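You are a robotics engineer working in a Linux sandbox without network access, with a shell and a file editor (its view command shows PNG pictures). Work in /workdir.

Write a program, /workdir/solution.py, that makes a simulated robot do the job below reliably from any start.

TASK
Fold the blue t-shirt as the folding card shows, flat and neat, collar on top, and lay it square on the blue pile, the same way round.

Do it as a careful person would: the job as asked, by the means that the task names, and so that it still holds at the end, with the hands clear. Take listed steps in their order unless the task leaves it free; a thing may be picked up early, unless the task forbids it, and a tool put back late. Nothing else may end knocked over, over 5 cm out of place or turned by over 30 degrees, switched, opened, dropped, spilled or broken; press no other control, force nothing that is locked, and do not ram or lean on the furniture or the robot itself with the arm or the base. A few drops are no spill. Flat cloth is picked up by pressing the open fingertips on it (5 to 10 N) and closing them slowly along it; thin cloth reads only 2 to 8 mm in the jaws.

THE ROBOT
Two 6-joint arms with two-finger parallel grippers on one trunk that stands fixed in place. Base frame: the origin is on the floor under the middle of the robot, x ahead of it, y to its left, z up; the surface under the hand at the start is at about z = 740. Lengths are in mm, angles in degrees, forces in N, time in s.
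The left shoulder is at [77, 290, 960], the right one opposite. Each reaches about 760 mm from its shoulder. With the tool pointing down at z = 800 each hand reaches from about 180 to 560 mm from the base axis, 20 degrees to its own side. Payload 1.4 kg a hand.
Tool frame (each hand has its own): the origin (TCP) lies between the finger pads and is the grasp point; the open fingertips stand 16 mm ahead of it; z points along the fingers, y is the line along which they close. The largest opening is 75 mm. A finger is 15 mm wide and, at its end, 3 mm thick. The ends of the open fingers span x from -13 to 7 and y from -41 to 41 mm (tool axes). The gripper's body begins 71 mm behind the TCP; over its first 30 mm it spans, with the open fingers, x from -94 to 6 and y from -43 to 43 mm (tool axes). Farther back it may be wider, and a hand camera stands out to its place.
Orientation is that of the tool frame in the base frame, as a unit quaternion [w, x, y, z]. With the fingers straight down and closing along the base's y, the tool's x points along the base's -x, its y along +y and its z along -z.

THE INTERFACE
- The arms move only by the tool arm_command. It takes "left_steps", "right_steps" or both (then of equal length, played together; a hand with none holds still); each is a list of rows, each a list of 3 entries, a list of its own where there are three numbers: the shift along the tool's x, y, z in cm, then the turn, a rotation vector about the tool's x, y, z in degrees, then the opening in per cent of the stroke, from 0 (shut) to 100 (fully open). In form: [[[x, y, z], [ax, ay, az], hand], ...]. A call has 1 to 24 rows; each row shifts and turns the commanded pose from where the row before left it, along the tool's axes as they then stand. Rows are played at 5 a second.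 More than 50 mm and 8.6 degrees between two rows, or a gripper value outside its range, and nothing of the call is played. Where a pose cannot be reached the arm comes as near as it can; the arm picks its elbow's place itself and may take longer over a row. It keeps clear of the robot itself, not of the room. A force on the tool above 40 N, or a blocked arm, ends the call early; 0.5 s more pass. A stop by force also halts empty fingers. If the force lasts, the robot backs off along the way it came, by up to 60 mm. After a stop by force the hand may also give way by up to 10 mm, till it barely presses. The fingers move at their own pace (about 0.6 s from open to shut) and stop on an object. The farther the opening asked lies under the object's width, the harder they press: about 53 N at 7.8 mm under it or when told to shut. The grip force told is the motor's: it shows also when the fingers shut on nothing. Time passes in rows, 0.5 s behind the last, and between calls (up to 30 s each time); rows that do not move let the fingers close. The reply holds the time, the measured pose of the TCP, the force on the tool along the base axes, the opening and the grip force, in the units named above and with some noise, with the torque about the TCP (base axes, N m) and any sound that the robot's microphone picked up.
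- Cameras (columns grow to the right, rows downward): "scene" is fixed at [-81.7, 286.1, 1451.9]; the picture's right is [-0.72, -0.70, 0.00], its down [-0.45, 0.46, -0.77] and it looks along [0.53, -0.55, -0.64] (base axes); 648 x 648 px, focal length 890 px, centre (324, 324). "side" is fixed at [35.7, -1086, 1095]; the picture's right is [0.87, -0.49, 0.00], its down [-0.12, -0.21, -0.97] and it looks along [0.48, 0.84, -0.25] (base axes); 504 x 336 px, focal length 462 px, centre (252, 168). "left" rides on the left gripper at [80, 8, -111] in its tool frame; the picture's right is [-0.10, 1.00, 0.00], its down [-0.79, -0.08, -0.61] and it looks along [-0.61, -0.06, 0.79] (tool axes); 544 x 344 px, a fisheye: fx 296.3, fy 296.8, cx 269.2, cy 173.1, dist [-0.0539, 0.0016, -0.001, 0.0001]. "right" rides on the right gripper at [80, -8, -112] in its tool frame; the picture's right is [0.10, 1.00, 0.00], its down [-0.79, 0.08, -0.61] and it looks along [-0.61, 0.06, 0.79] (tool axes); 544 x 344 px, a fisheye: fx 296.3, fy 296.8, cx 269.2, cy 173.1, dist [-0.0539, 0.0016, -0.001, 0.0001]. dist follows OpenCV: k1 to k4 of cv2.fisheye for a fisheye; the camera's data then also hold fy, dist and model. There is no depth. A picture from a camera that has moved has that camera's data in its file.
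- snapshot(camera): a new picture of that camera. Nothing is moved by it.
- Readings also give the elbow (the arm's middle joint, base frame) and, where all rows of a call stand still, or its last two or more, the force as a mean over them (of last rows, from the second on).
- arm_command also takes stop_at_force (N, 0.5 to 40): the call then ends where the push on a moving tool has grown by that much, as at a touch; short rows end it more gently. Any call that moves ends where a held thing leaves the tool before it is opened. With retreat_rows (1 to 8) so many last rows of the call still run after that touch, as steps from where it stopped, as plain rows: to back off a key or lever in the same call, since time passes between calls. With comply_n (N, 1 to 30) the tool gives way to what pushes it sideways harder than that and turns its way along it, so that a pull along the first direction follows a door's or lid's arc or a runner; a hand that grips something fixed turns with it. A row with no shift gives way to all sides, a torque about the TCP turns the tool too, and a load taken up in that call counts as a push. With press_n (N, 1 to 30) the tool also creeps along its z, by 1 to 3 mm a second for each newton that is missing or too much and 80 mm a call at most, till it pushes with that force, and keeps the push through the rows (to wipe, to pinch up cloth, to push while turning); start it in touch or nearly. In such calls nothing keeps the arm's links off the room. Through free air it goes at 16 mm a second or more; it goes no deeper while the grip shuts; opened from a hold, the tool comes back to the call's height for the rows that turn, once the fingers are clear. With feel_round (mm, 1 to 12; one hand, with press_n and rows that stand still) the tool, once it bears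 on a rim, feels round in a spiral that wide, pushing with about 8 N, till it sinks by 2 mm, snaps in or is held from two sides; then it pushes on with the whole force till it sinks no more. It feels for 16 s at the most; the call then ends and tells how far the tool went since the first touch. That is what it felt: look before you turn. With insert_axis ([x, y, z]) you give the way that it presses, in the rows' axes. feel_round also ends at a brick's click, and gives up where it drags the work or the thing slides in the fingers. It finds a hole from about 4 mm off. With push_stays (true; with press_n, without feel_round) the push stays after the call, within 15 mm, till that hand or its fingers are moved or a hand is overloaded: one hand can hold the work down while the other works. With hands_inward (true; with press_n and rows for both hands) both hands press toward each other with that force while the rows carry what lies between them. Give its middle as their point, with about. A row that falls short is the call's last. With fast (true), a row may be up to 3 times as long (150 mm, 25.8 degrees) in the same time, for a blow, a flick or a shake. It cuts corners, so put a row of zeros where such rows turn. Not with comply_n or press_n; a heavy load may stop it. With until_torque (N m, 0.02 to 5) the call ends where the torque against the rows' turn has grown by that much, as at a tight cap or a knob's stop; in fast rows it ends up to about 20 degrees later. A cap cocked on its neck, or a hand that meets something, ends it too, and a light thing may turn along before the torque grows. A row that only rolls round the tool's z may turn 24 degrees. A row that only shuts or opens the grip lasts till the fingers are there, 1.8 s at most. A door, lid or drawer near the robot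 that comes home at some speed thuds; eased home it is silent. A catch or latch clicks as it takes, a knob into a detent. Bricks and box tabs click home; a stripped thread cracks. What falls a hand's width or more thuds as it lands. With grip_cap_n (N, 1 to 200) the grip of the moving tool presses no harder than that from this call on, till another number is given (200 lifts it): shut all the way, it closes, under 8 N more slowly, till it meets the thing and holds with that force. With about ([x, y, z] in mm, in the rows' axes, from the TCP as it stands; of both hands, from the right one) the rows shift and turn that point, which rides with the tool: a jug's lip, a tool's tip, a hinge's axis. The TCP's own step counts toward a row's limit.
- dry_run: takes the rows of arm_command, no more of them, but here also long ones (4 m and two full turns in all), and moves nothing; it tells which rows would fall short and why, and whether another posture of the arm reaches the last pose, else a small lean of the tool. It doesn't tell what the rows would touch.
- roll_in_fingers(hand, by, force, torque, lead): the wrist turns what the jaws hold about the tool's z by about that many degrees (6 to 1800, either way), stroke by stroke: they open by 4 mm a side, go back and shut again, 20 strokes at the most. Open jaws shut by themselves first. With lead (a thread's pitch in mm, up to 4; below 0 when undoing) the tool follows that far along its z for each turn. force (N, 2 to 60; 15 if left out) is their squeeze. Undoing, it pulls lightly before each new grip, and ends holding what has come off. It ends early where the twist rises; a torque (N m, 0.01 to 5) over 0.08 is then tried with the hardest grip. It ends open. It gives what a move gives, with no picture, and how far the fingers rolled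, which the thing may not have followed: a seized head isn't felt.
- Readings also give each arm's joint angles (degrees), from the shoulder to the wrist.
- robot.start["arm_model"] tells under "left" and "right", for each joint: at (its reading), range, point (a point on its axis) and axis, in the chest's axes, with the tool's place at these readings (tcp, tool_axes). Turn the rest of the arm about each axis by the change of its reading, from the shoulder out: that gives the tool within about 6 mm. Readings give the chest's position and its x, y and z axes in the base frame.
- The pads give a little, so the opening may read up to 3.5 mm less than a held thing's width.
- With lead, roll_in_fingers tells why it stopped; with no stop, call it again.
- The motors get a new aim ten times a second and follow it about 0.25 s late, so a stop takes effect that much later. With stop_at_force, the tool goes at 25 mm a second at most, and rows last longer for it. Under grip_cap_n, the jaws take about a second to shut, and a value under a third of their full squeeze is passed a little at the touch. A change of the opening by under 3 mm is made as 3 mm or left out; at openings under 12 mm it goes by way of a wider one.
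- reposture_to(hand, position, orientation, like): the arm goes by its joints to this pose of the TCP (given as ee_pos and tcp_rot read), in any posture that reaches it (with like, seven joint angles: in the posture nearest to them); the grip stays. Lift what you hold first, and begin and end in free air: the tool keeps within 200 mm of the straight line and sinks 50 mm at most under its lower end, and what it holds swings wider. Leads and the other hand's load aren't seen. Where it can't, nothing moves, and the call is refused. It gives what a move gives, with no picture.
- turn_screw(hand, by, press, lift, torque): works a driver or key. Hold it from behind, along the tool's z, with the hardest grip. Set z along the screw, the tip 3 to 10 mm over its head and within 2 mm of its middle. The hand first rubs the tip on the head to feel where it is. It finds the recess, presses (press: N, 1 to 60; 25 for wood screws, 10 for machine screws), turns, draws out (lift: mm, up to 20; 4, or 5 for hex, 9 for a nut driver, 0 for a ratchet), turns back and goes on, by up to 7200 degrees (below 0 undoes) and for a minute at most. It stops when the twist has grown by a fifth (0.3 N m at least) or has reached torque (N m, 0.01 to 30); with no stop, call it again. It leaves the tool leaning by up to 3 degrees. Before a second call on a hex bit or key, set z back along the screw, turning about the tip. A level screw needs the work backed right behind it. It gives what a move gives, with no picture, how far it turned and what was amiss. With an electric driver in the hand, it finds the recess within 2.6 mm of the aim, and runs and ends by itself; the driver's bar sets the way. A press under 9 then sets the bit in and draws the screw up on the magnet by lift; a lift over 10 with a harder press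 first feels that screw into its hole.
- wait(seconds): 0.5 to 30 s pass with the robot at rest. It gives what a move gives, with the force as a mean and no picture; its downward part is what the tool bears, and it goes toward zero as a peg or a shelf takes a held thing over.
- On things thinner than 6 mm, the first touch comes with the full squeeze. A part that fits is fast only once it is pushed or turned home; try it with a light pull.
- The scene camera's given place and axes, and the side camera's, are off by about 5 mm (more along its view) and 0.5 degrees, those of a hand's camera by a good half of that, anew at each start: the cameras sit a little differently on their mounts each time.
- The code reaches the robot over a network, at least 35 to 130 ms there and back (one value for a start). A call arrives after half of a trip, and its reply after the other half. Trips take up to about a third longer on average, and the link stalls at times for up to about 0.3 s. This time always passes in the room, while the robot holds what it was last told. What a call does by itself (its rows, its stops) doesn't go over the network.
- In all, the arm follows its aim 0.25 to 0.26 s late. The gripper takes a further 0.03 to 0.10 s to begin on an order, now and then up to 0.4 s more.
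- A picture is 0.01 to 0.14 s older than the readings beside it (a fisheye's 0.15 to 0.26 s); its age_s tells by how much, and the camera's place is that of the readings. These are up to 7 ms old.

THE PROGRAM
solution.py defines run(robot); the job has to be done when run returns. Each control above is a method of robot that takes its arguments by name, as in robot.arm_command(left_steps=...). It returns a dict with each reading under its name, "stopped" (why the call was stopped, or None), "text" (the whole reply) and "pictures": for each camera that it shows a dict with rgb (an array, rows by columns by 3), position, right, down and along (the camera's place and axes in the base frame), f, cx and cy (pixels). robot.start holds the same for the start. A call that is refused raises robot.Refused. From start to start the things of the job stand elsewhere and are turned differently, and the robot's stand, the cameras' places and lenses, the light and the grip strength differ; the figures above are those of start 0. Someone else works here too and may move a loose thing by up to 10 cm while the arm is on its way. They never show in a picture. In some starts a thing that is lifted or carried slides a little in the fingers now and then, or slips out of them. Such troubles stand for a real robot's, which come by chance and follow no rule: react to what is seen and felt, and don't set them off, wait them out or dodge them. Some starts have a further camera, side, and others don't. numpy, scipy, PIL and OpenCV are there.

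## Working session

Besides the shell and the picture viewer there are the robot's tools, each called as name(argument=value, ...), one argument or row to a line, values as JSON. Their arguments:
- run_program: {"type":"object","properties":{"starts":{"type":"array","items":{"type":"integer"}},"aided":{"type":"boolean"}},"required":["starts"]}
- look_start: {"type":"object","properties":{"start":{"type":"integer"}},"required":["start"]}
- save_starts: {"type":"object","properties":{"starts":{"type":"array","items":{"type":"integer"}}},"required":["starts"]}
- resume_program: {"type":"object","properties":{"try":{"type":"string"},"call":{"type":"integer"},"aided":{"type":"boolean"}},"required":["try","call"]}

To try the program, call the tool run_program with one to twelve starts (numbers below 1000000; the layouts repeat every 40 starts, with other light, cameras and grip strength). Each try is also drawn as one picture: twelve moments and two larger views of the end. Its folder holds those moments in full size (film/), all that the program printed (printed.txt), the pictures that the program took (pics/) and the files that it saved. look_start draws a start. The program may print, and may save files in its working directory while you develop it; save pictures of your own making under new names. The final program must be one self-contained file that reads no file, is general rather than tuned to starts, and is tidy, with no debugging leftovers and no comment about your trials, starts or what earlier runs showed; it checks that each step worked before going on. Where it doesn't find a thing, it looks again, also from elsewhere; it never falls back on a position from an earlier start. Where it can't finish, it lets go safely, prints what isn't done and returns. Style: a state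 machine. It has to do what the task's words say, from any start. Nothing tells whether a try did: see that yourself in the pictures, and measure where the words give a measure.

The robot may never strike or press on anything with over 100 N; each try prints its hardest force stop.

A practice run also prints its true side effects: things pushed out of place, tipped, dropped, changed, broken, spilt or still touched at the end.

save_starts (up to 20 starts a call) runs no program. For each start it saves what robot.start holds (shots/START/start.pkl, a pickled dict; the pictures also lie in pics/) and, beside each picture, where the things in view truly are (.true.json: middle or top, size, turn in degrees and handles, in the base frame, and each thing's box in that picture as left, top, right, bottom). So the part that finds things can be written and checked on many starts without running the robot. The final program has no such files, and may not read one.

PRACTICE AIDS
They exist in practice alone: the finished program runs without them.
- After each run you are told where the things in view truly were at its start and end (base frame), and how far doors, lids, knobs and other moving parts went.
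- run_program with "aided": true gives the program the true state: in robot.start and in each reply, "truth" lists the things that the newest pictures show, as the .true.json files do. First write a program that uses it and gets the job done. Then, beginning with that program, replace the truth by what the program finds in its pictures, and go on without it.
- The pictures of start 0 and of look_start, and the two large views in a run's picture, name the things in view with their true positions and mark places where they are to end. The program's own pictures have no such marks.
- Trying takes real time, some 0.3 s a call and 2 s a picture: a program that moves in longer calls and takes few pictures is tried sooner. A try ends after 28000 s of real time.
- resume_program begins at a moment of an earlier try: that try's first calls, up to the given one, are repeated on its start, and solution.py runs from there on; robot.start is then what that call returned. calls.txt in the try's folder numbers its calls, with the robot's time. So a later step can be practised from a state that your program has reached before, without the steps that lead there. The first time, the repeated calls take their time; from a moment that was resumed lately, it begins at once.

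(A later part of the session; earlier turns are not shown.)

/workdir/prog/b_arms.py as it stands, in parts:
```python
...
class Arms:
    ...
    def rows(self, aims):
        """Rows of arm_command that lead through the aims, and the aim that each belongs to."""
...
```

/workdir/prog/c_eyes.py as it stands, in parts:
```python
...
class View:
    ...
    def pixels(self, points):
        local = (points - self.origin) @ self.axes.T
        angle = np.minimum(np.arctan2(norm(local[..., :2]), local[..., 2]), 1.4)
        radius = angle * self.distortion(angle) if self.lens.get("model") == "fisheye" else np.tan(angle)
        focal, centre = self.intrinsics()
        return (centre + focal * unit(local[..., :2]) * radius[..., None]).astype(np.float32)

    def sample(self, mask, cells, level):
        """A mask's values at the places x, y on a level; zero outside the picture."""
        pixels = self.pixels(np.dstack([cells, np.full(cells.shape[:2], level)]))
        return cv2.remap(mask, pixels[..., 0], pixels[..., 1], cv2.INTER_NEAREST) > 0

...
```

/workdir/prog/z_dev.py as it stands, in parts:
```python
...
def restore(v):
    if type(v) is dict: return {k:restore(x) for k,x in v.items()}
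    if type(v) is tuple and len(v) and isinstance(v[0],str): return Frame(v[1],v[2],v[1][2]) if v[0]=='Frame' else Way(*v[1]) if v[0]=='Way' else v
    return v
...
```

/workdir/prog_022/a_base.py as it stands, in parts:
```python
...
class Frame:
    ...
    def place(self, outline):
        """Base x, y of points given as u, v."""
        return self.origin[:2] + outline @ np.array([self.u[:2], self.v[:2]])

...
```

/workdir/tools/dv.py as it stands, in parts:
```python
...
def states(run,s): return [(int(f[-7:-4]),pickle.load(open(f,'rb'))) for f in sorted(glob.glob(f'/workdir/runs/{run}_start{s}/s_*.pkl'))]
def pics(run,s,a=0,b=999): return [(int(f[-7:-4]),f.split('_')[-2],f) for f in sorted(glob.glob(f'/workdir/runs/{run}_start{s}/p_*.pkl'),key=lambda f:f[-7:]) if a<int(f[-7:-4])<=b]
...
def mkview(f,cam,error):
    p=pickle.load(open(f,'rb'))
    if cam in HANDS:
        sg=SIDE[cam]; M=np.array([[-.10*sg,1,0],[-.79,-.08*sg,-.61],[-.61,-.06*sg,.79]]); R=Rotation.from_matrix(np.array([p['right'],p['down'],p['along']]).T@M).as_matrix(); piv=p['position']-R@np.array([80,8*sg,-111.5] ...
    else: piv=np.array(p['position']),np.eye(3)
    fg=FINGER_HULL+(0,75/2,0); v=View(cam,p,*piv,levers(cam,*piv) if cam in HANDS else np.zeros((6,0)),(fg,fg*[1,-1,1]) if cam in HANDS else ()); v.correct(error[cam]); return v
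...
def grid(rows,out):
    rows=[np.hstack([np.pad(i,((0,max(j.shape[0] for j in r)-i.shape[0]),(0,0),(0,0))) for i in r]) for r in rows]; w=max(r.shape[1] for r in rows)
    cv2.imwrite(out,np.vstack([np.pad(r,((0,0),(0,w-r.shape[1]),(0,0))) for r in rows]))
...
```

View /workdir/v/a.png

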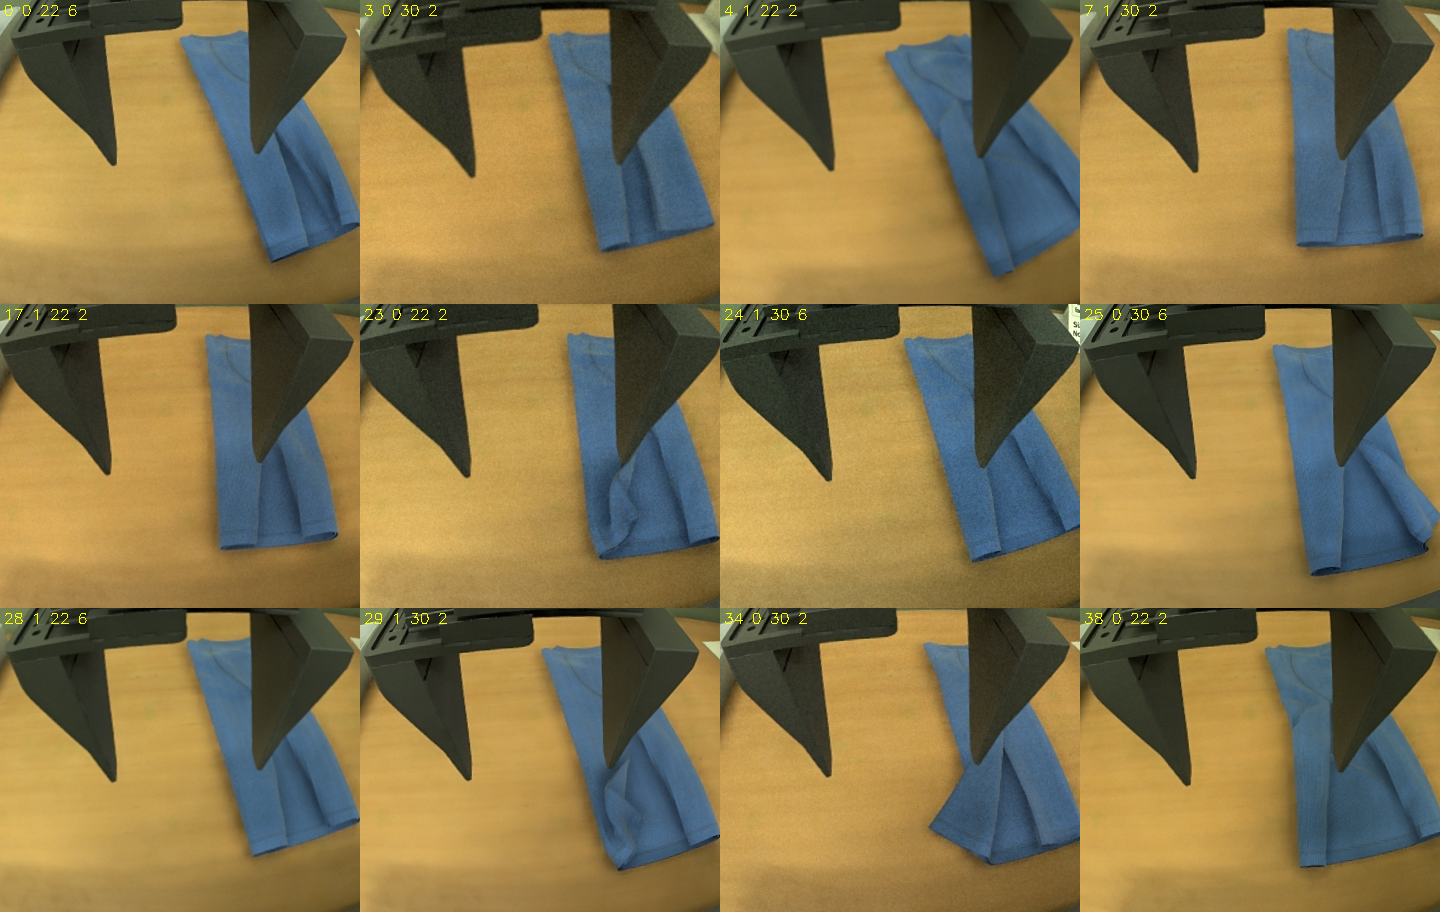

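```bash
cd /workdir; cat > tools/t30.py <<'E'
# t30.py out run:start[:k] ... : print of the pile (find_pile) and of the laid shirt, per view
import sys; sys.path.insert(0,'/workdir/tools'); from dv import *
np.set_printoptions(precision=0,suppress=True,linewidth=200); rows=[]
def group(run,s,name,k=-1):
    st=states(run,s); idx=[i for i,x in enumerate(st) if x[1]['name']==name]; i=idx[k]; n,d=st[i]; err=restore(d['eyes'])['error']
    return [mkview(f,c,err) for _,c,f in pics(run,s,n,st[i+1][0] if i+1<len(st) else 999) if name in f], restore(st[min(i+1,len(st)-1)][1]['job'])
def rect(v,P,level,k=.8):
    uu,vv=np.meshgrid(np.arange(150,-150,-1/k),np.arange(140,-140,-1/k),indexing='ij'); cells=P.place(np.dstack([uu,vv]))
    px=v.pixels(np.dstack([cells,np.full(uu.shape,level)])); im=cv2.remap(v.lens['rgb'][:,:,::-1].copy(),px[...,0],px[...,1],cv2.INTER_LINEAR).astype(np.float32)
    im=np.clip(im*min(2.5,205/np.percentile(im.max(2),85)),0,255).astype(np.uint8); im[v.sample(v.white,cells,level)]=(0,0,255); im[~v.sample(v.shown,cells,level)]//=3; return im
if __name__=='__main__':
  for a in sys.argv[2:]:
    run,s=a.split(':')[:2]; v0,J=group(run,s,'find_pile'); v1,_=group(run,s,'inspect_pile',0); P=J['pile']
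    rows.append([rect(v,P,P.origin[2]) for v in v0]+[rect(v,P,P.origin[2]+18) for v in v1])
  grid(rows,sys.argv[1])
E
python3 tools/t30.py v/a.png 024:3 024:23 024:28 024:34; grep -h "^ pile " runs/024_start*/log.txt | sed 's/array//;s/np.float64//' | awk '{printf "%s %s %s %s %s | ", $6,$7,$8,$9,$10}'
```

```text
(([-14.4, -4.9]), -2.8)   | (([-6.3, 0.3]), -1.2)   | (([-6.2, -2.8]), -0.0)   | (([0 , 1.4]), -1.1)  | (([-1.2, -2.8]), 1.8)   | (([3.6, 1.1]), -1.1)   | (([0.5, -0.6]), 0.6)   | (([-4.9, 2.2]), -0.9)   | (([-5.1, -0.5]), 0.3)   | (([-4.9, 0.2]), 1.0)   | (([-4.5, -0.7]), -0.3)   | (([-4.4, -2.5]), 0.9)   | (([-5.6, -2.8]), 1.1)   | (([-5.3, 1 ]), -1.7)  | (([-5.6, -1.1]), 0.8)   | (([-3.1, 4.4]), -0.1)   | (([-4.9, 3.2]), 1.7)   | (([-9.2, 0.6]), -1.8)   | (([-9.9, -5.8]), 1.4)   | (([-2.5, 4.5]), -0.0)   | (([-4.3, 3.2]), 1.6)   | (([-3.7, 2.4]), 1.6)   | (([3.8, 3.4]), -1.7)   | (([0.9, 4 ]), -0.2)  | (([-3.5, 0.7]), -1.5)   | (([-3.2, -1.7]), 0.6)   | 
```

View /workdir/v/a.png

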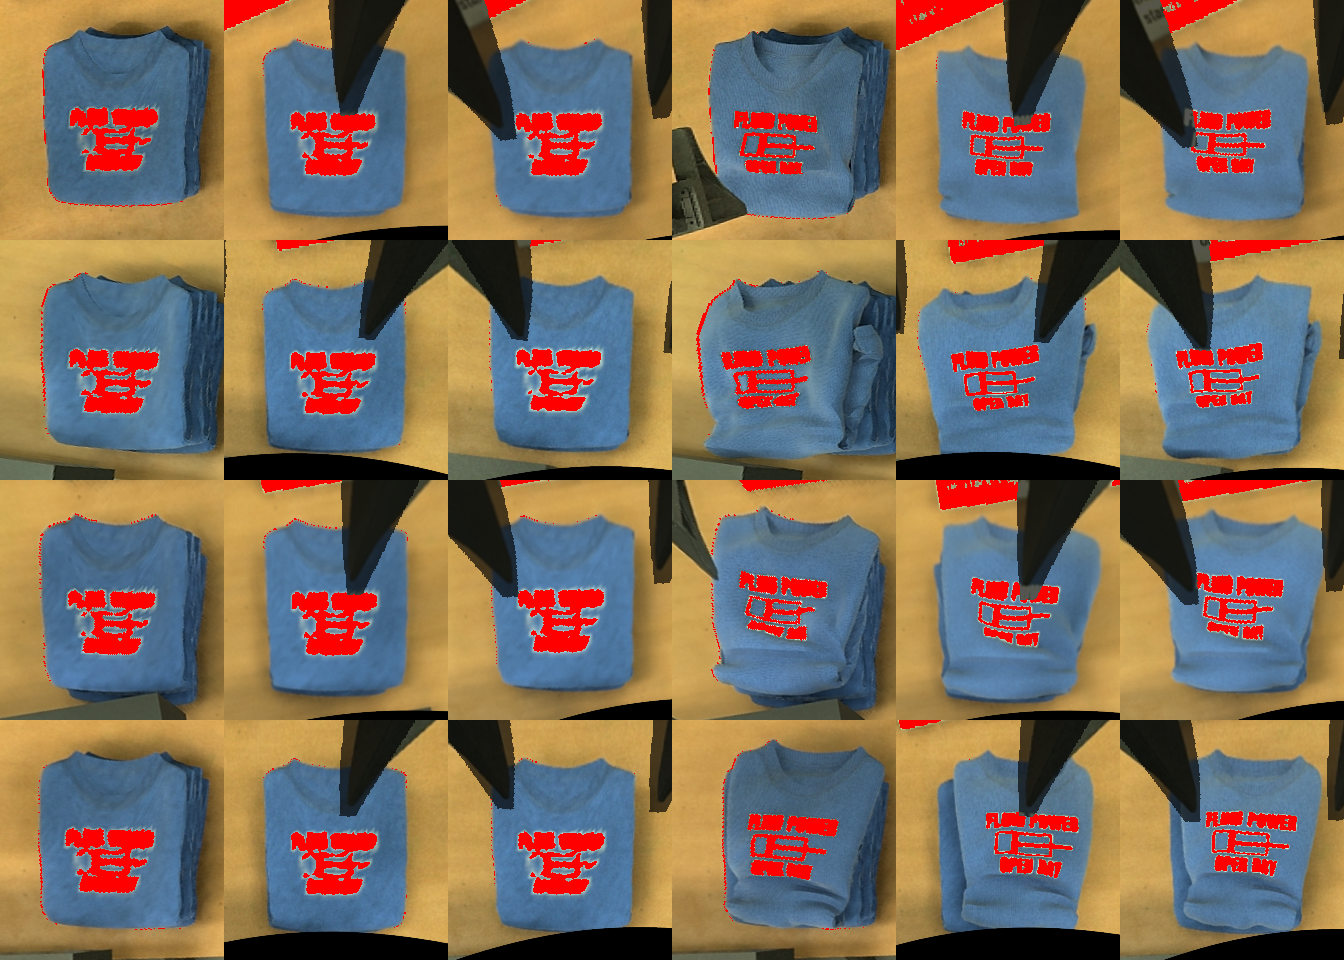

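```bash
cd /workdir; wc -l prog/*.py; cat prog/a_base.py prog/b_arms.py
```

```text
  116 prog/a_base.py
  234 prog/b_arms.py
  277 prog/c_eyes.py
  543 prog/d_job.py
  104 prog/z_dev.py
 1274 total
"""Fold the t-shirt as the card shows and lay it, print up, on the pile.

The job is a state machine (class Job).  Each state looks at the cloth, does
one step and names the state that checks it.  Lengths are in mm, angles in
degrees and forces in N.
"""
import re
from collections import Counter, namedtuple

import cv2
import numpy as np
from scipy.optimize import least_squares
from scipy.spatial.transform import Rotation

TABLE = 739.0
UP = np.array([0.0, 0.0, 1.0])
HANDS = ("left", "right")
SIDE = {"left": 1, "right": -1}
HAND_ON = {1: "left", -1: "right"}
OTHER = {"left": "right", "right": "left"}


class GiveUp(Exception):
    """The job can't be carried on; the message says why."""


# --------------------------------------------------------------------------
# Geometry
# --------------------------------------------------------------------------

def dot(a, b):
    return (a * b).sum(-1)


def norm(vector):
    return np.linalg.norm(vector, axis=-1)


def unit(vector):
    return vector / np.maximum(norm(vector), 1e-9)[..., None]


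def turn(vector):
    """Rotation matrix of a rotation vector."""
    return Rotation.from_rotvec(vector, degrees=True).as_matrix()


def turn_between(first, second):
    """Rotation vector from one set of axes to another, in the first."""
    return Rotation.from_matrix(first.T @ second).as_rotvec(degrees=True)


def toward(angle):
    return np.array([np.cos(np.radians(angle)), np.sin(np.radians(angle)), 0.0])


def heading(vector):
    return np.degrees(np.arctan2(vector[1], vector[0]))


def wrap(angle):
    return (angle + 180) % 360 - 180


def ease(share):
    return (1 - np.cos(np.pi * share)) / 2


def shares(count):
    """Equal steps from just above 0 to 1."""
    return np.arange(1, count + 1) / count


def mix(first, second, share):
    return np.asarray(first, float) * (1 - share) + np.asarray(second, float) * share


def signed_distance(polygon, points):
    """Distance of 2D points from a polygon, below zero inside it."""
    edge = np.roll(polygon, -1, 0) - polygon
    offset = points[:, None] - polygon
    along = np.clip(dot(offset, edge) / np.maximum(dot(edge, edge), 1e-9), 0, 1)
    distance = norm(offset - along[..., None] * edge).min(1)
    spans = (offset[..., 1] < 0) != (offset[..., 1] < edge[:, 1])
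    slope = edge[:, 0] / np.where(edge[:, 1] == 0, 1e-9, edge[:, 1])
    crossings = (spans & (offset[..., 0] < offset[..., 1] * slope)).sum(1)
    return np.where(crossings % 2, -distance, distance)


class Frame:
    """A garment's place on a level top: u runs to its collar, v to the left."""

    def __init__(self, origin, angle, level=TABLE):
        self.origin = np.array([origin[0], origin[1], level], float)
        self.angle = float(angle)
        self.u, self.v = toward(angle), toward(angle + 90)

    def __call__(self, u, v, height=0.0):
        return self.origin + u * self.u + v * self.v + height * UP

    def moved(self, u, v, angle=0.0):
        return Frame(self(u, v), self.angle + angle, self.origin[2])

    def towards(self, other, share):
        return Frame(mix(self.origin, other.origin, share),
                     mix(self.angle, other.angle, share), self.origin[2])

    def place(self, outline):
        """Base x, y of points given as u, v."""
        return self.origin[:2] + outline @ np.array([self.u[:2], self.v[:2]])

    def local(self, points):
        """u, v of points given in the base frame."""
        return (points[..., :2] - self.origin[:2]) @ np.array([self.u[:2], self.v[:2]]).T


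# --------------------------------------------------------------------------
# The arms: reach, clearance and motion
# --------------------------------------------------------------------------

SHOULDER = {"left": np.array([60.0, 300.0, 960.0]), "right": np.array([60.0, -300.0, 960.0])}
UPPER_ARM, FOREARM, WRIST, TOOL_LENGTH, TOOL_OFFSET = 264.0, 252.3, 74.0, 166.3, 44.0
FOREARM_BEND = 13.76
FINGERTIP = np.array([0.0, 0.0, 16.0])
FINGERS_DOWN = np.diag([-1.0, 1.0, -1.0])
STIFFNESS = np.array([80, 80, 80, 10, 10, 10]) * 1000.0    # N mm per radian
FRICTION_LAG = np.radians([0.2, 1.0, 0.55, 0.85, 0.6, 1.3])
OPEN, EMPTY = 75.0, 0.9                                    # jaw openings

# Balls that cover a hand (x, y, z in tool axes, radius), and the arm before it.
HAND_BALLS = np.array(
    [[80, 0, -111, 24], [45, 0, -120, 12], [-44, 0, -120, 33], [-44, 0, -155, 33], [-30, 0, -55, 16]]
    + [[x, y, -86, 20] for x in (-78, -44, -10) for y in (-28, 28)], float)
RADII = np.r_[[58] * 9, 48, 42, 42, HAND_BALLS[:, 3]]
TRUNK_MIDDLE, TRUNK_HALF = np.array([30.0, 0.0, 835.0]), np.array([130.0, 470.0, 58.0])
ANGLE_GRID = np.stack(np.meshgrid(*[np.arange(-3.0, 4.0)] * 3), -1).reshape(-1, 3)

# A point of a hand's path: fingertips, (yaw, tilt, lean), opening, force that the fingertips exert.
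NO_FORCE = np.zeros(3)
Way = namedtuple("Way", "tip angles gap force", defaults=(NO_FORCE,))


def between(first, second, share):
    return Way(*(mix(a, b, share) for a, b in zip(first, second)))


def stride(first, second):
    """How many rows at full speed lie between two points of a path."""
    return max(norm(second.tip - first.tip) / 43, norm(np.subtract(second.angles, first.angles)) / 7.5)


def tool_axes(angles):
    """Tool axes for rows of (yaw, tilt, lean); all zero is fingers straight down."""
    yaw, tilt, lean = np.atleast_2d(angles).T
    return Rotation.from_euler("ZXY", np.c_[yaw, lean, -tilt], degrees=True).as_matrix() @ FINGERS_DOWN


def hand_angles(axes):
    yaw, lean, tilt = Rotation.from_matrix(axes @ FINGERS_DOWN).as_euler("ZXY", degrees=True)
    return np.array([yaw, -tilt, lean])


class Posture:
    """An arm's joints (as they read) and links for each of several hand angles at one fingertip place."""

    def __init__(self, hand, tip, angles, offsets):
        self.axes = tool_axes(angles)
        self.tcp = tip - self.axes @ FINGERTIP
        x, z = self.axes[..., 0], self.axes[..., 2]
        wrist = self.tcp - TOOL_LENGTH * z - TOOL_OFFSET * x
        out = unit((wrist - SHOULDER[hand]) * [1, 1, 0])
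        across = np.cross(UP, out)
        link = unit(z - dot(z, across)[:, None] * across)
        link_x = np.cross(across, link)
        knuckle, shoulder = wrist - WRIST * link, SHOULDER[hand] + 20 * out
        span = knuckle - shoulder
        self.stretch = norm(span)
        bend = np.arccos(np.clip((self.stretch ** 2 - UPPER_ARM ** 2 - FOREARM ** 2)
                                 / (2 * UPPER_ARM * FOREARM), -1, 1))
        rise = (np.arctan2(dot(span, out), span[:, 2])
                - np.arctan2(FOREARM * np.sin(bend), UPPER_ARM + FOREARM * np.cos(bend)))
        pitch = np.arctan2(dot(link, out), link[:, 2]) % (2 * np.pi)
        self.joints = np.degrees(np.stack([
            np.arctan2(out[:, 1], out[:, 0]), rise, bend, pitch - rise - bend - np.radians(FOREARM_BEND),
            np.arcsin(np.clip(dot(z, across), -1, 1)),
            np.arctan2(dot(x, np.cross(z, link_x)), dot(x, link_x))], 1)) - offsets
        elbow = shoulder + UPPER_ARM * (np.sin(rise)[:, None] * out + np.cos(rise)[:, None] * UP)
        self.hinges = [(UP, SHOULDER[hand]), (across[0], shoulder[0]), (across[0], elbow[0]),
                       (across[0], knuckle[0]), (np.cross(link[0], across[0]), wrist[0]), (z[0], wrist[0])]
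        crook = mix(elbow, knuckle, 0.25) + 45 * np.cross(unit(knuckle - elbow), across)
        arm = ([mix(shoulder, elbow, s) for s in (0.3, 0.5, 0.7, 0.85, 1)]
               + [mix(crook, knuckle, s) for s in (0, 0.25, 0.5, 0.75, 1)] + [wrist, wrist - 60 * link_x])
        gripper = self.tcp[:, None] + np.einsum("nij,mj->nmi", self.axes, HAND_BALLS[:, :3])
        self.balls = np.concatenate([np.stack(arm, 1), gripper], 1)

    def trouble(self, other=None):
        """By how much each posture oversteps the reach or comes too near to something."""
        limits = 3 * (abs(self.joints[:, 3:]) - [83, 75, 108]).max(1)
        low, radii = self.balls[:, 5:], RADII[5:]
        outside = abs(low - TRUNK_MIDDLE) - TRUNK_HALF
        gaps = [low[..., 2] - TABLE - radii - 6,
                norm(np.maximum(outside, 0)) + np.minimum(outside.max(-1), 0) - radii - 16]
        if other is not None:
            gaps.append((norm(self.balls[:, :, None] - other) - RADII[:, None] - RADII).min(-1) - 24)
        return np.max([self.stretch - 499, 170 - self.stretch, limits] + [-g.min(1) for g in gaps], 0)

    def jacobian(self):
        return np.array([np.r_[np.cross(axis, self.tcp[0] - point), axis] for axis, point in self.hinges]).T


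class Arms:
    """Plays fingertip paths, allowing for the joints' give and for what their readings are off by."""

    PARKED = {"left": np.array([300.0, 330.0, 910.0]), "right": np.array([290.0, -310.0, 910.0])}

    def __init__(self, robot):
        self.robot = robot
        self.reading = robot.start
        self.offsets = {hand: np.zeros(6) for hand in HANDS}  # true joint angles less those read
        self.drift = {hand: np.zeros(6) for hand in HANDS}    # which way each joint last went
        self.trim = {hand: np.zeros(3) for hand in HANDS}     # what the aim is found to miss by
        self.aim = {hand: self.read(hand) for hand in HANDS}
        self.way = {hand: self.felt(hand) for hand in HANDS}

    def read(self, hand):
        w, x, y, z = self.reading[hand + "_tcp_rot"]
        return np.array(self.reading[hand + "_ee_pos"], float), Rotation.from_quat([x, y, z, w]).as_matrix()

    def gap(self, hand):
        return self.reading[hand + "_finger_gap"]

    def force(self, hand):
        return np.array(self.reading[hand + "_ft_force"], float)

    def levers(self, hand):
        """How a degree at each joint turns and shifts the tool, in its own axes."""
        tcp, axes = self.read(hand)
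        jacobian = self.posture(hand, tcp + axes @ FINGERTIP, hand_angles(axes)).jacobian()
        return np.vstack([axes.T @ jacobian[3:], axes.T @ np.radians(jacobian[:3])])

    def felt(self, hand):
        """Where a hand is, by its readings."""
        (tcp, axes), error = self.read(hand), self.levers(hand) @ self.offsets[hand]
        tcp, axes = tcp + axes @ error[3:], axes @ turn(error[:3])
        return Way(tcp + axes @ FINGERTIP, hand_angles(axes), self.gap(hand))

    def posture(self, hand, tip, angles):
        return Posture(hand, tip, angles, self.offsets[hand])

    def reachable(self, hand, tip, wanted, weights=(1, 1, 1), near=None, other=None):
        """The hand angles nearest to those wanted that the arm can take, and the trouble left."""
        wanted = np.array(wanted, float)
        if near is None or abs(wanted - near).max() < 15:
            trouble = self.posture(hand, tip, wanted).trouble(other)[0]
            if trouble <= 0:
                return wanted, trouble
        best = wanted if near is None else near
        for step in (25, 10, 4, 1.5) if near is None else (4, 4, 1.5):
            angles = best + ANGLE_GRID * step
            troubles = self.posture(hand, tip, angles).trouble(other)
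            choice = (norm((angles - wanted) * weights) + 6 * np.maximum(troubles, 0)).argmin()
            best, trouble = angles[choice], troubles[choice]
        return best, trouble

    def settle(self, hands, axes=(1, 1, 1)):
        """Take what the hands miss their places by out of the moves that follow."""
        for hand in hands:
            self.trim[hand] = self.trim[hand] + np.clip(self.way[hand].tip - self.felt(hand).tip, -12, 12) * axes

    def travel(self, goals, weights=(1, 1, 1)):
        """Go straight to the goals (hand: Way) through free air, starting and ending gently."""
        ends, count = {}, 0
        for hand, goal in goals.items():
            self.trim[hand] = np.zeros(3)
            goal = goal._replace(angles=self.reachable(hand, goal.tip, goal.angles, weights)[0])
            if stride(self.way[hand], goal) > 0.1 or abs(goal.gap - self.way[hand].gap) > 2:
                ends[hand], count = goal, max(count, int(1.3 * stride(self.way[hand], goal)) + 2)
        return not ends or self.move({hand: [between(self.way[hand], end, mix(share, ease(share), 0.5))
                                             for share in shares(count)] for hand, end in ends.items()})

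    def parked(self, hand):
        return Way(self.PARKED[hand], (0, 0, 0), OPEN)

    def move(self, paths, weights=(1, 1, 1)):
        """Follow paths (hand: list of Way, equally long).  False if that was cut short."""
        hands = sorted(paths, key=SIDE.get)
        aims, starts = [], [self.way[hand] for hand in hands]
        for ends in zip(*(paths[hand] for hand in hands)):
            for share in shares(int(max(map(stride, starts, ends))) + 1):
                aim = {}
                for hand, start, end in zip(hands, starts, ends):
                    aim[hand] = self.plan(hand, between(start, end, share), weights, mind_other=hand == hands[-1])
                aims.append(aim)
            starts = ends
        return self.play(aims)

    def plan(self, hand, way, weights, mind_other):
        """The pose to command for the next point of a path."""
        last, other = self.way[hand], self.way[OTHER[hand]]
        balls = self.posture(OTHER[hand], other.tip, other.angles).balls[0] if mind_other else None
        angles = self.reachable(hand, way.tip, way.angles, weights, last.angles, balls)[0]
        posture = self.posture(hand, way.tip, angles)
        moved = posture.joints[0] - self.posture(hand, last.tip, last.angles).joints[0]
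        self.drift[hand] = np.clip(self.drift[hand] + moved / 0.7, -1, 1)
        jacobian = posture.jacobian()
        lead = jacobian @ (self.drift[hand] * FRICTION_LAG + way.force @ jacobian[:3] / STIFFNESS
                           - np.radians(self.offsets[hand]))
        self.way[hand] = way._replace(angles=angles)
        return (posture.tcp[0] + lead[:3] + self.trim[hand],
                turn(np.degrees(lead[3:])) @ posture.axes[0], float(way.gap))

    def rows(self, aims):
        """Rows of arm_command that lead through the aims, and the aim that each belongs to."""
        rows, poses, at = [], [], dict(self.aim)
        for index, aim in enumerate(aims):
            steps = {hand: (goal[0] - at[hand][0], turn_between(at[hand][1], goal[1])) for hand, goal in aim.items()}
            count = int(np.ceil(max(max(norm(shift) / 49, norm(spin) / 8.5, 1) for shift, spin in steps.values())))
            for _ in range(count):
                row = {}
                for hand, (shift, spin) in steps.items():
                    tcp, axes = at[hand]
                    row[hand] = [(axes.T @ shift / count / 10).tolist(), (spin / count).tolist(),
                                 float(np.clip(100 * aim[hand][2] / OPEN, 0, 100))]
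                    at[hand] = tcp + shift / count, axes @ turn(spin / count)
                rows.append(row)
                poses.append((index, dict(at)))
        return rows, poses

    def play(self, aims):
        while aims:
            rows, poses = self.rows(aims)
            count = int(np.ceil(len(rows) / np.ceil(len(rows) / 24)))
            self.reading = self.robot.arm_command(
                **{hand + "_steps": [row[hand] for row in rows[:count]] for hand in aims[0]})
            stop = self.reading["stopped"]
            short = dict(re.findall(r"(left|right) hand out of reach[^\n]*?row (\d+)", self.reading["text"]))
            cut = [int(row) for row in list(short.values()) + re.findall(r"in row (\d+)", stop or "")]
            played = min(cut + [count])
            index, self.aim = poses[played - 1]
            for hand in aims[0] if stop else short:
                self.aim[hand] = self.read(hand)
            holding = all(self.gap(hand) > EMPTY for hand in aims[0])
            if stop and not ("left the tool" in stop and holding):
                self.way.update({hand: self.felt(hand)._replace(gap=aims[index][hand][2]) for hand in aims[0]})
                return False
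            unfinished = not cut and played < len(poses) and poses[played][0] == index
            aims = aims[index if unfinished else index + 1:]
        return True
```

```bash
cd /workdir; cat prog/c_eyes.py
```

```text
# --------------------------------------------------------------------------
# Seeing: outlines of blue cloth against the wooden top
# --------------------------------------------------------------------------

# Half of the spread shirt: u from the hem, v from its middle.
HALF_SHIRT = np.array([(0, 166.5), (265, 167), (251, 206), (254, 211), (341, 256), (348, 253), (378, 208),
                       (402, 167), (418, 125), (428, 96), (437, 70), (451, 54), (440, 32), (435, 0)], float)
SHIRT_LENGTH = 451.0
FOLDED_SIZE = np.array([218.0, 172.0, 183.0])    # length, width at the fold, width at the shoulders
PILE_HEIGHT = 63.0
PRINT_HEIGHT = 20.0                              # of a folded shirt's top over what it lies on
# Corners of a hull round one finger, in tool axes, y counted from its pad.
FINGER_HULL = np.array([(10, -2, 19), (10, 6, 19), (-16, -2, 19), (-16, 6, 19),
                        (0, -2, -45), (-95, -2, -45), (-15, 27, -45), (-50, 50, -40)], float)

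MAP_STEP = 4.0
MAP_CELLS = np.stack(np.meshgrid(np.arange(100, 960, MAP_STEP), np.arange(-760, 760, MAP_STEP), indexing="ij"), -1)


def shirt_outline(folded=(), left=(92, 92), right=(92, 92)):
    """The shirt with the named sides folded in, to these half widths at hem and shoulder."""
    halves = []
    for side, (hem, shoulder) in ((1, left), (-1, right)):
        half = np.vstack([(0, hem), (428, shoulder), HALF_SHIRT[-3:]]) if side in folded else HALF_SHIRT
        halves.append(half * [1, side])
    return np.vstack([halves[0], halves[1][-2::-1]])


def shirt_solid(frame, folded=(), left=(92, 92), right=(92, 92)):
    """Level sections through the shirt; a folded side is a round loop."""
    sections = [(frame.place(shirt_outline(folded, np.subtract(left, 3), np.subtract(right, 3))), TABLE + height)
                for height in (1, 5)]
    for side in folded:
        hem, shoulder = left if side > 0 else right
        for inset, height in ((0, 10), (4, 18)):
            flap = np.array([(2, 40), (2, hem - inset), (420, shoulder - inset), (420, 40)]) * [1, side]
            sections.append((frame.place(flap), TABLE + height))
    return sections


def folded_outline(size=FOLDED_SIZE, inset=0.0):
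    """A folded shirt about its middle."""
    end, fold, shoulder = np.asarray(size) / 2 - inset
    half = np.array([(-end, fold - 20), (8 - end, fold - 4), (22 - end, fold), (end - 24, shoulder),
                     (end - 16, shoulder - 3), (end, 51), (end - 9, 27), (end - 11, 0)])
    return np.vstack([half, half[-2::-1] * [1, -1]])


def bundle_solid(frame, size):
    return [(frame.place(folded_outline(size, inset)), frame.origin[2] + height)
            for inset, height in ((2, 4), (0, 13), (7, 25))]


def pile_solid(frame):
    return [(frame.place(folded_outline(FOLDED_SIZE, 1)), TABLE + height) for height in (7, PILE_HEIGHT - 6)]


class View:
    """A picture: where its camera stands, and which of its pixels are cloth or wood."""

    def __init__(self, camera, picture, pivot, pivot_axes, levers=np.zeros((6, 0)), fingers=()):
        self.camera, self.lens, self.pivot, self.pivot_axes = camera, picture, pivot, pivot_axes
        self.levers = np.c_[levers, np.eye(6)]
        self.origin = np.array(picture["position"], float)
        self.axes = np.array([picture["right"], picture["down"], picture["along"]], float)
        image = cv2.GaussianBlur(picture["rgb"].astype(np.float32), (0, 0), 0.8) + 4
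        red, green, blue = cv2.split(image)
        hue = np.log(blue / red)
        self.cloth = ((hue > 0.2) & (blue > 22)).astype(np.uint8)
        self.wood = ((hue < -0.55) & (red > 1.08 * green)).astype(np.uint8)
        self.white = ((hue > -0.45) & (red > 1.9 * np.median(np.r_[red[self.cloth > 0], 60]))).astype(np.uint8)
        self.shown = np.ones_like(self.cloth)
        for finger in fingers:
            hull = cv2.convexHull(np.round(self.pixels(pivot + finger @ pivot_axes.T)).astype(np.int32))
            for mask in (self.cloth, self.wood, self.white, self.shown):
                cv2.fillConvexPoly(mask, hull, 0)
        self.rim = self.directions(self.rim_pixels(blue - red))

    def rim_pixels(self, blueness):
        """Where cloth borders on wood, to a fraction of a pixel."""
        def level(mask):
            core = cv2.erode(mask, np.ones((3, 3))).astype(np.float32)
            return cv2.blur(blueness * core, (11, 11)) / (cv2.blur(core, (11, 11)) + 1e-6)

        border = (cv2.dilate(self.cloth, np.ones((7, 7))) & cv2.dilate(self.wood, np.ones((7, 7)))) > 0
        excess = blueness - (level(self.cloth) + level(self.wood)) / 2
        here, found = excess[:-1, :-1], []
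        for there, step in ((excess[1:, :-1], (0, 1)), (excess[:-1, 1:], (1, 0))):
            row, column = np.nonzero((here * there < 0) & border[:-1, :-1] & (abs(here - there) > 3))
            found.append(np.c_[column, row] + np.outer(here[row, column] / (here - there)[row, column], step))
        return np.vstack(found)

    def intrinsics(self):
        lens = self.lens
        return np.array([lens["f"], lens.get("fy", lens["f"])]), np.array([lens["cx"], lens["cy"]])

    def distortion(self, angle):
        return 1 + np.polyval(np.r_[self.lens["dist"][::-1], 0], angle ** 2)

    def directions(self, pixels):
        """Lines of sight through pixels, in the camera's axes."""
        focal, centre = self.intrinsics()
        flat = (pixels - centre) / focal
        if self.lens.get("model") != "fisheye":
            return unit(np.c_[flat, np.ones(len(flat))])
        angle = radius = norm(flat)
        for _ in range(6):
            angle = radius / self.distortion(angle)
        return np.c_[unit(flat) * np.sin(angle)[:, None], np.cos(angle)]

    def pixels(self, points):
        local = (points - self.origin) @ self.axes.T
        angle = np.minimum(np.arctan2(norm(local[..., :2]), local[..., 2]), 1.4)
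        radius = angle * self.distortion(angle) if self.lens.get("model") == "fisheye" else np.tan(angle)
        focal, centre = self.intrinsics()
        return (centre + focal * unit(local[..., :2]) * radius[..., None]).astype(np.float32)

    def sample(self, mask, cells, level):
        """A mask's values at the places x, y on a level; zero outside the picture."""
        pixels = self.pixels(np.dstack([cells, np.full(cells.shape[:2], level)]))
        return cv2.remap(mask, pixels[..., 0], pixels[..., 1], cv2.INTER_NEAREST) > 0

    def corrected(self, error):
        """Origin and axes after an error: joint offsets, if any, then a turn about the pivot and a shift."""
        error = self.levers[:, -len(error):] @ error
        spin = turn(self.pivot_axes @ error[:3])
        return self.pivot + spin @ (self.origin - self.pivot) + self.pivot_axes @ error[3:], self.axes @ spin.T

    def correct(self, error):
        self.origin, self.axes = self.corrected(error)

    def on_level(self, directions, level, error=np.zeros(6)):
        """Where lines of sight meet a level."""
        origin, axes = self.corrected(error)
        rays = directions @ axes
        return origin[:2] + rays[:, :2] * ((level - origin[2]) / np.minimum(rays[:, 2], -1e-3))[:, None]


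class TopMap:
    """What the views show on a level, seen from above.  Wood in any one view is bare table."""

    def __init__(self, views, level=TABLE + 3):
        self.wood = np.any([view.sample(view.wood, MAP_CELLS, level) for view in views], 0)
        self.cloth = np.any([view.sample(view.cloth, MAP_CELLS, level) for view in views], 0) & ~self.wood

    @staticmethod
    def covered(polygon, margin=0.0):
        """The cells under a polygon and within a margin of it."""
        mask = np.zeros(MAP_CELLS.shape[:2], np.uint8)
        cv2.fillPoly(mask, [np.round((polygon - MAP_CELLS[0, 0])[:, ::-1] / MAP_STEP).astype(np.int32)], 1)
        return cv2.distanceTransform(1 - mask, cv2.DIST_L2, 5) * MAP_STEP <= margin

    def search(self, outline, angles, allowed):
        """The frame in which an outline best covers cloth with wood around it, and how well (up to 1)."""
        evidence = self.cloth.astype(np.float32) - self.wood
        size = int((norm(outline).max() + 45) / MAP_STEP)
        cells = np.stack(np.meshgrid(*[np.arange(-size, size + 1) * MAP_STEP] * 2, indexing="ij"), -1)
        best = None, -np.inf
        for angle in angles:
            mask = np.zeros(cells.shape[:2], np.uint8)
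            corners = Frame((0, 0), angle).place(outline)[:, ::-1] / MAP_STEP + size
            cv2.fillPoly(mask, [np.round(corners).astype(np.int32)], 1)
            ring = (cv2.distanceTransform(1 - mask, cv2.DIST_L2, 5) * MAP_STEP <= 40) & (mask == 0)
            kernel = (mask / mask.sum() - ring / ring.sum()).astype(np.float32) / 2
            score = np.where(allowed, cv2.filter2D(evidence, -1, kernel, borderType=cv2.BORDER_CONSTANT), -1)
            cell = np.unravel_index(score.argmax(), score.shape)
            if score[cell] > best[1]:
                best = Frame(MAP_CELLS[cell], angle), score[cell]
        return best


def find_print(views, pile):
    """A frame in the middle of the print on top of the pile, with u across its lines; None without one."""
    steps = np.arange(-110.0, 111.0, 1.5)
    cells = pile.place(np.stack(np.meshgrid(steps, steps), -1))
    level = pile.origin[2] + PRINT_HEIGHT
    cloth, white = (np.any([view.sample(getattr(view, name), cells, level) for view in views], 0)
                    for name in ("cloth", "white"))
    on_cloth = cv2.morphologyEx(np.uint8(cloth & ~white), cv2.MORPH_CLOSE, np.ones((13, 13))) > 0
    points = cells[white & on_cloth]
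    if len(points) < 250:
        return None

    def sharpness(frame):
        counts = np.bincount((frame.local(points)[:, 0] / 3 + 60).astype(int))
        return np.sum(np.diff(counts) ** 2) + np.sum(counts ** 2)

    frame = max((pile.moved(0, 0, angle) for angle in np.arange(-25, 25.1, 1)), key=sharpness)
    return frame.moved(*np.percentile(frame.local(points), (1, 99), 0).mean(0))


STEADY_VIEW = {"hand": (0.7, 0.7, 0.7, 2.5, 2.5, 2), "fixed": (0.15, 0.15, 0.15, 1.5, 1.5, 1.5)}
UNKNOWN_VIEW = {"hand": (0.7, 0.5, 0.5, 1.4, 1.6, 3.2, 0.3, 0.3, 0.3, 2.5, 2.5, 2.5), "fixed": (0.4, 0.4, 0.4, 4, 4, 4)}
USUAL_HAND_ERROR = (0, 0.4, 0, 0.25, 0, 0, 0, -0.65, 0, 2.8, 0, -6)    # from the sag of arm and camera


def fit_solid(views, model, spread, view_spread=STEADY_VIEW, gates=(32, 18, 10), trust=1.3):
    """Fit a solid to the rims in the views.

    model(x) gives the solid's sections as (polygon, level); x starts at zero and is expected within
    spread.  Each camera may be off by view_spread; trust (per mm) weighs a view's misses against that.
    Gives x and the cameras' errors.
    """
    cameras = sorted({view.camera for view in views})
    spreads = [spread] + [view_spread["hand" if name in HANDS else "fixed"] for name in cameras]
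    scale = np.concatenate(spreads)

    def errors(x):
        return dict(zip(cameras, np.split(x, np.cumsum(list(map(len, spreads))))[1:]))

    def misses(x, rims):
        sections, error = model(x[:len(spread)]), errors(x)
        return [np.min([signed_distance(polygon, view.on_level(rim, level, error[view.camera]))
                        for polygon, level in sections], 0) for view, rim in zip(views, rims)]

    x = np.zeros(len(scale))
    near = [view.rim[abs(miss) < 2 * gates[0]] for view, miss in zip(views, misses(x, [v.rim for v in views]))]
    near = [rim[::len(rim) // 160 + 1] for rim in near]
    for gate in gates:
        rims = [rim[abs(miss) < gate] for rim, miss in zip(near, misses(x, near))]

        def residuals(x):
            return np.concatenate([3 * trust * soften(miss / 3) / np.sqrt(max(len(miss), 60))
                                   for miss in misses(x, rims)] + [x / scale])

        x = least_squares(residuals, x, x_scale=scale, max_nfev=12).x
    return x[:len(spread)], errors(x)


def soften(residual):
    """Residuals whose squares grow only linearly far out, so that stray points count less."""
    return residual / (1 + residual ** 2) ** 0.25


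class Eyes:
    """Takes pictures and keeps what is known of the cameras' errors."""

    def __init__(self, robot, arms):
        self.robot, self.arms = robot, arms
        self.error = {**{hand: np.array(USUAL_HAND_ERROR, float) for hand in HANDS}, "scene": np.zeros(6)}

    def view(self, camera):
        picture = self.robot.snapshot(camera=camera)["pictures"][camera]
        if camera in HANDS:
            finger = FINGER_HULL + (0, self.arms.gap(camera) / 2, 0)
            view = View(camera, picture, *self.arms.read(camera), self.arms.levers(camera),
                        (finger, finger * [1, -1, 1]))
        else:
            view = View(camera, picture, np.array(picture["position"], float), np.eye(3))
        view.correct(self.error[camera])
        return view

    def learn(self, views, errors):
        """Keep the errors found; the arms allow for their joints' offsets from now on."""
        for view in views:
            view.correct(errors[view.camera])
        for camera, error in errors.items():
            self.error[camera] = self.error[camera] + error
            if camera in HANDS:
                self.arms.offsets[camera] = self.error[camera][:6]

    def side_views(self, middle):
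        """Pictures from both hands, turned to look at a place from its left and its right."""
        x, y = np.clip(middle[0] - 40, 340, 420), np.clip(middle[1], -120, 120)
        self.arms.travel({hand: Way(np.array([x, y + 260 * SIDE[hand], TABLE + 170]), (-90 * SIDE[hand], 22, 0), OPEN)
                          for hand in HANDS})
        self.arms.move({hand: [self.arms.way[hand]] * 2 for hand in HANDS})
        return [self.view(hand) for hand in HANDS]

    def overview(self, near_edge, middle, height=200.0):
        """Pictures from both hands, held over the near edge of something, and of the scene."""
        x, y = np.clip(near_edge + 20, 240, 470), np.clip(middle, -120, 120)
        self.arms.travel({hand: Way(np.array([x, y + 135 * SIDE[hand], TABLE + height]), (0, 0, 0), OPEN)
                          for hand in HANDS})
        return [self.view(camera) for camera in self.error]
```

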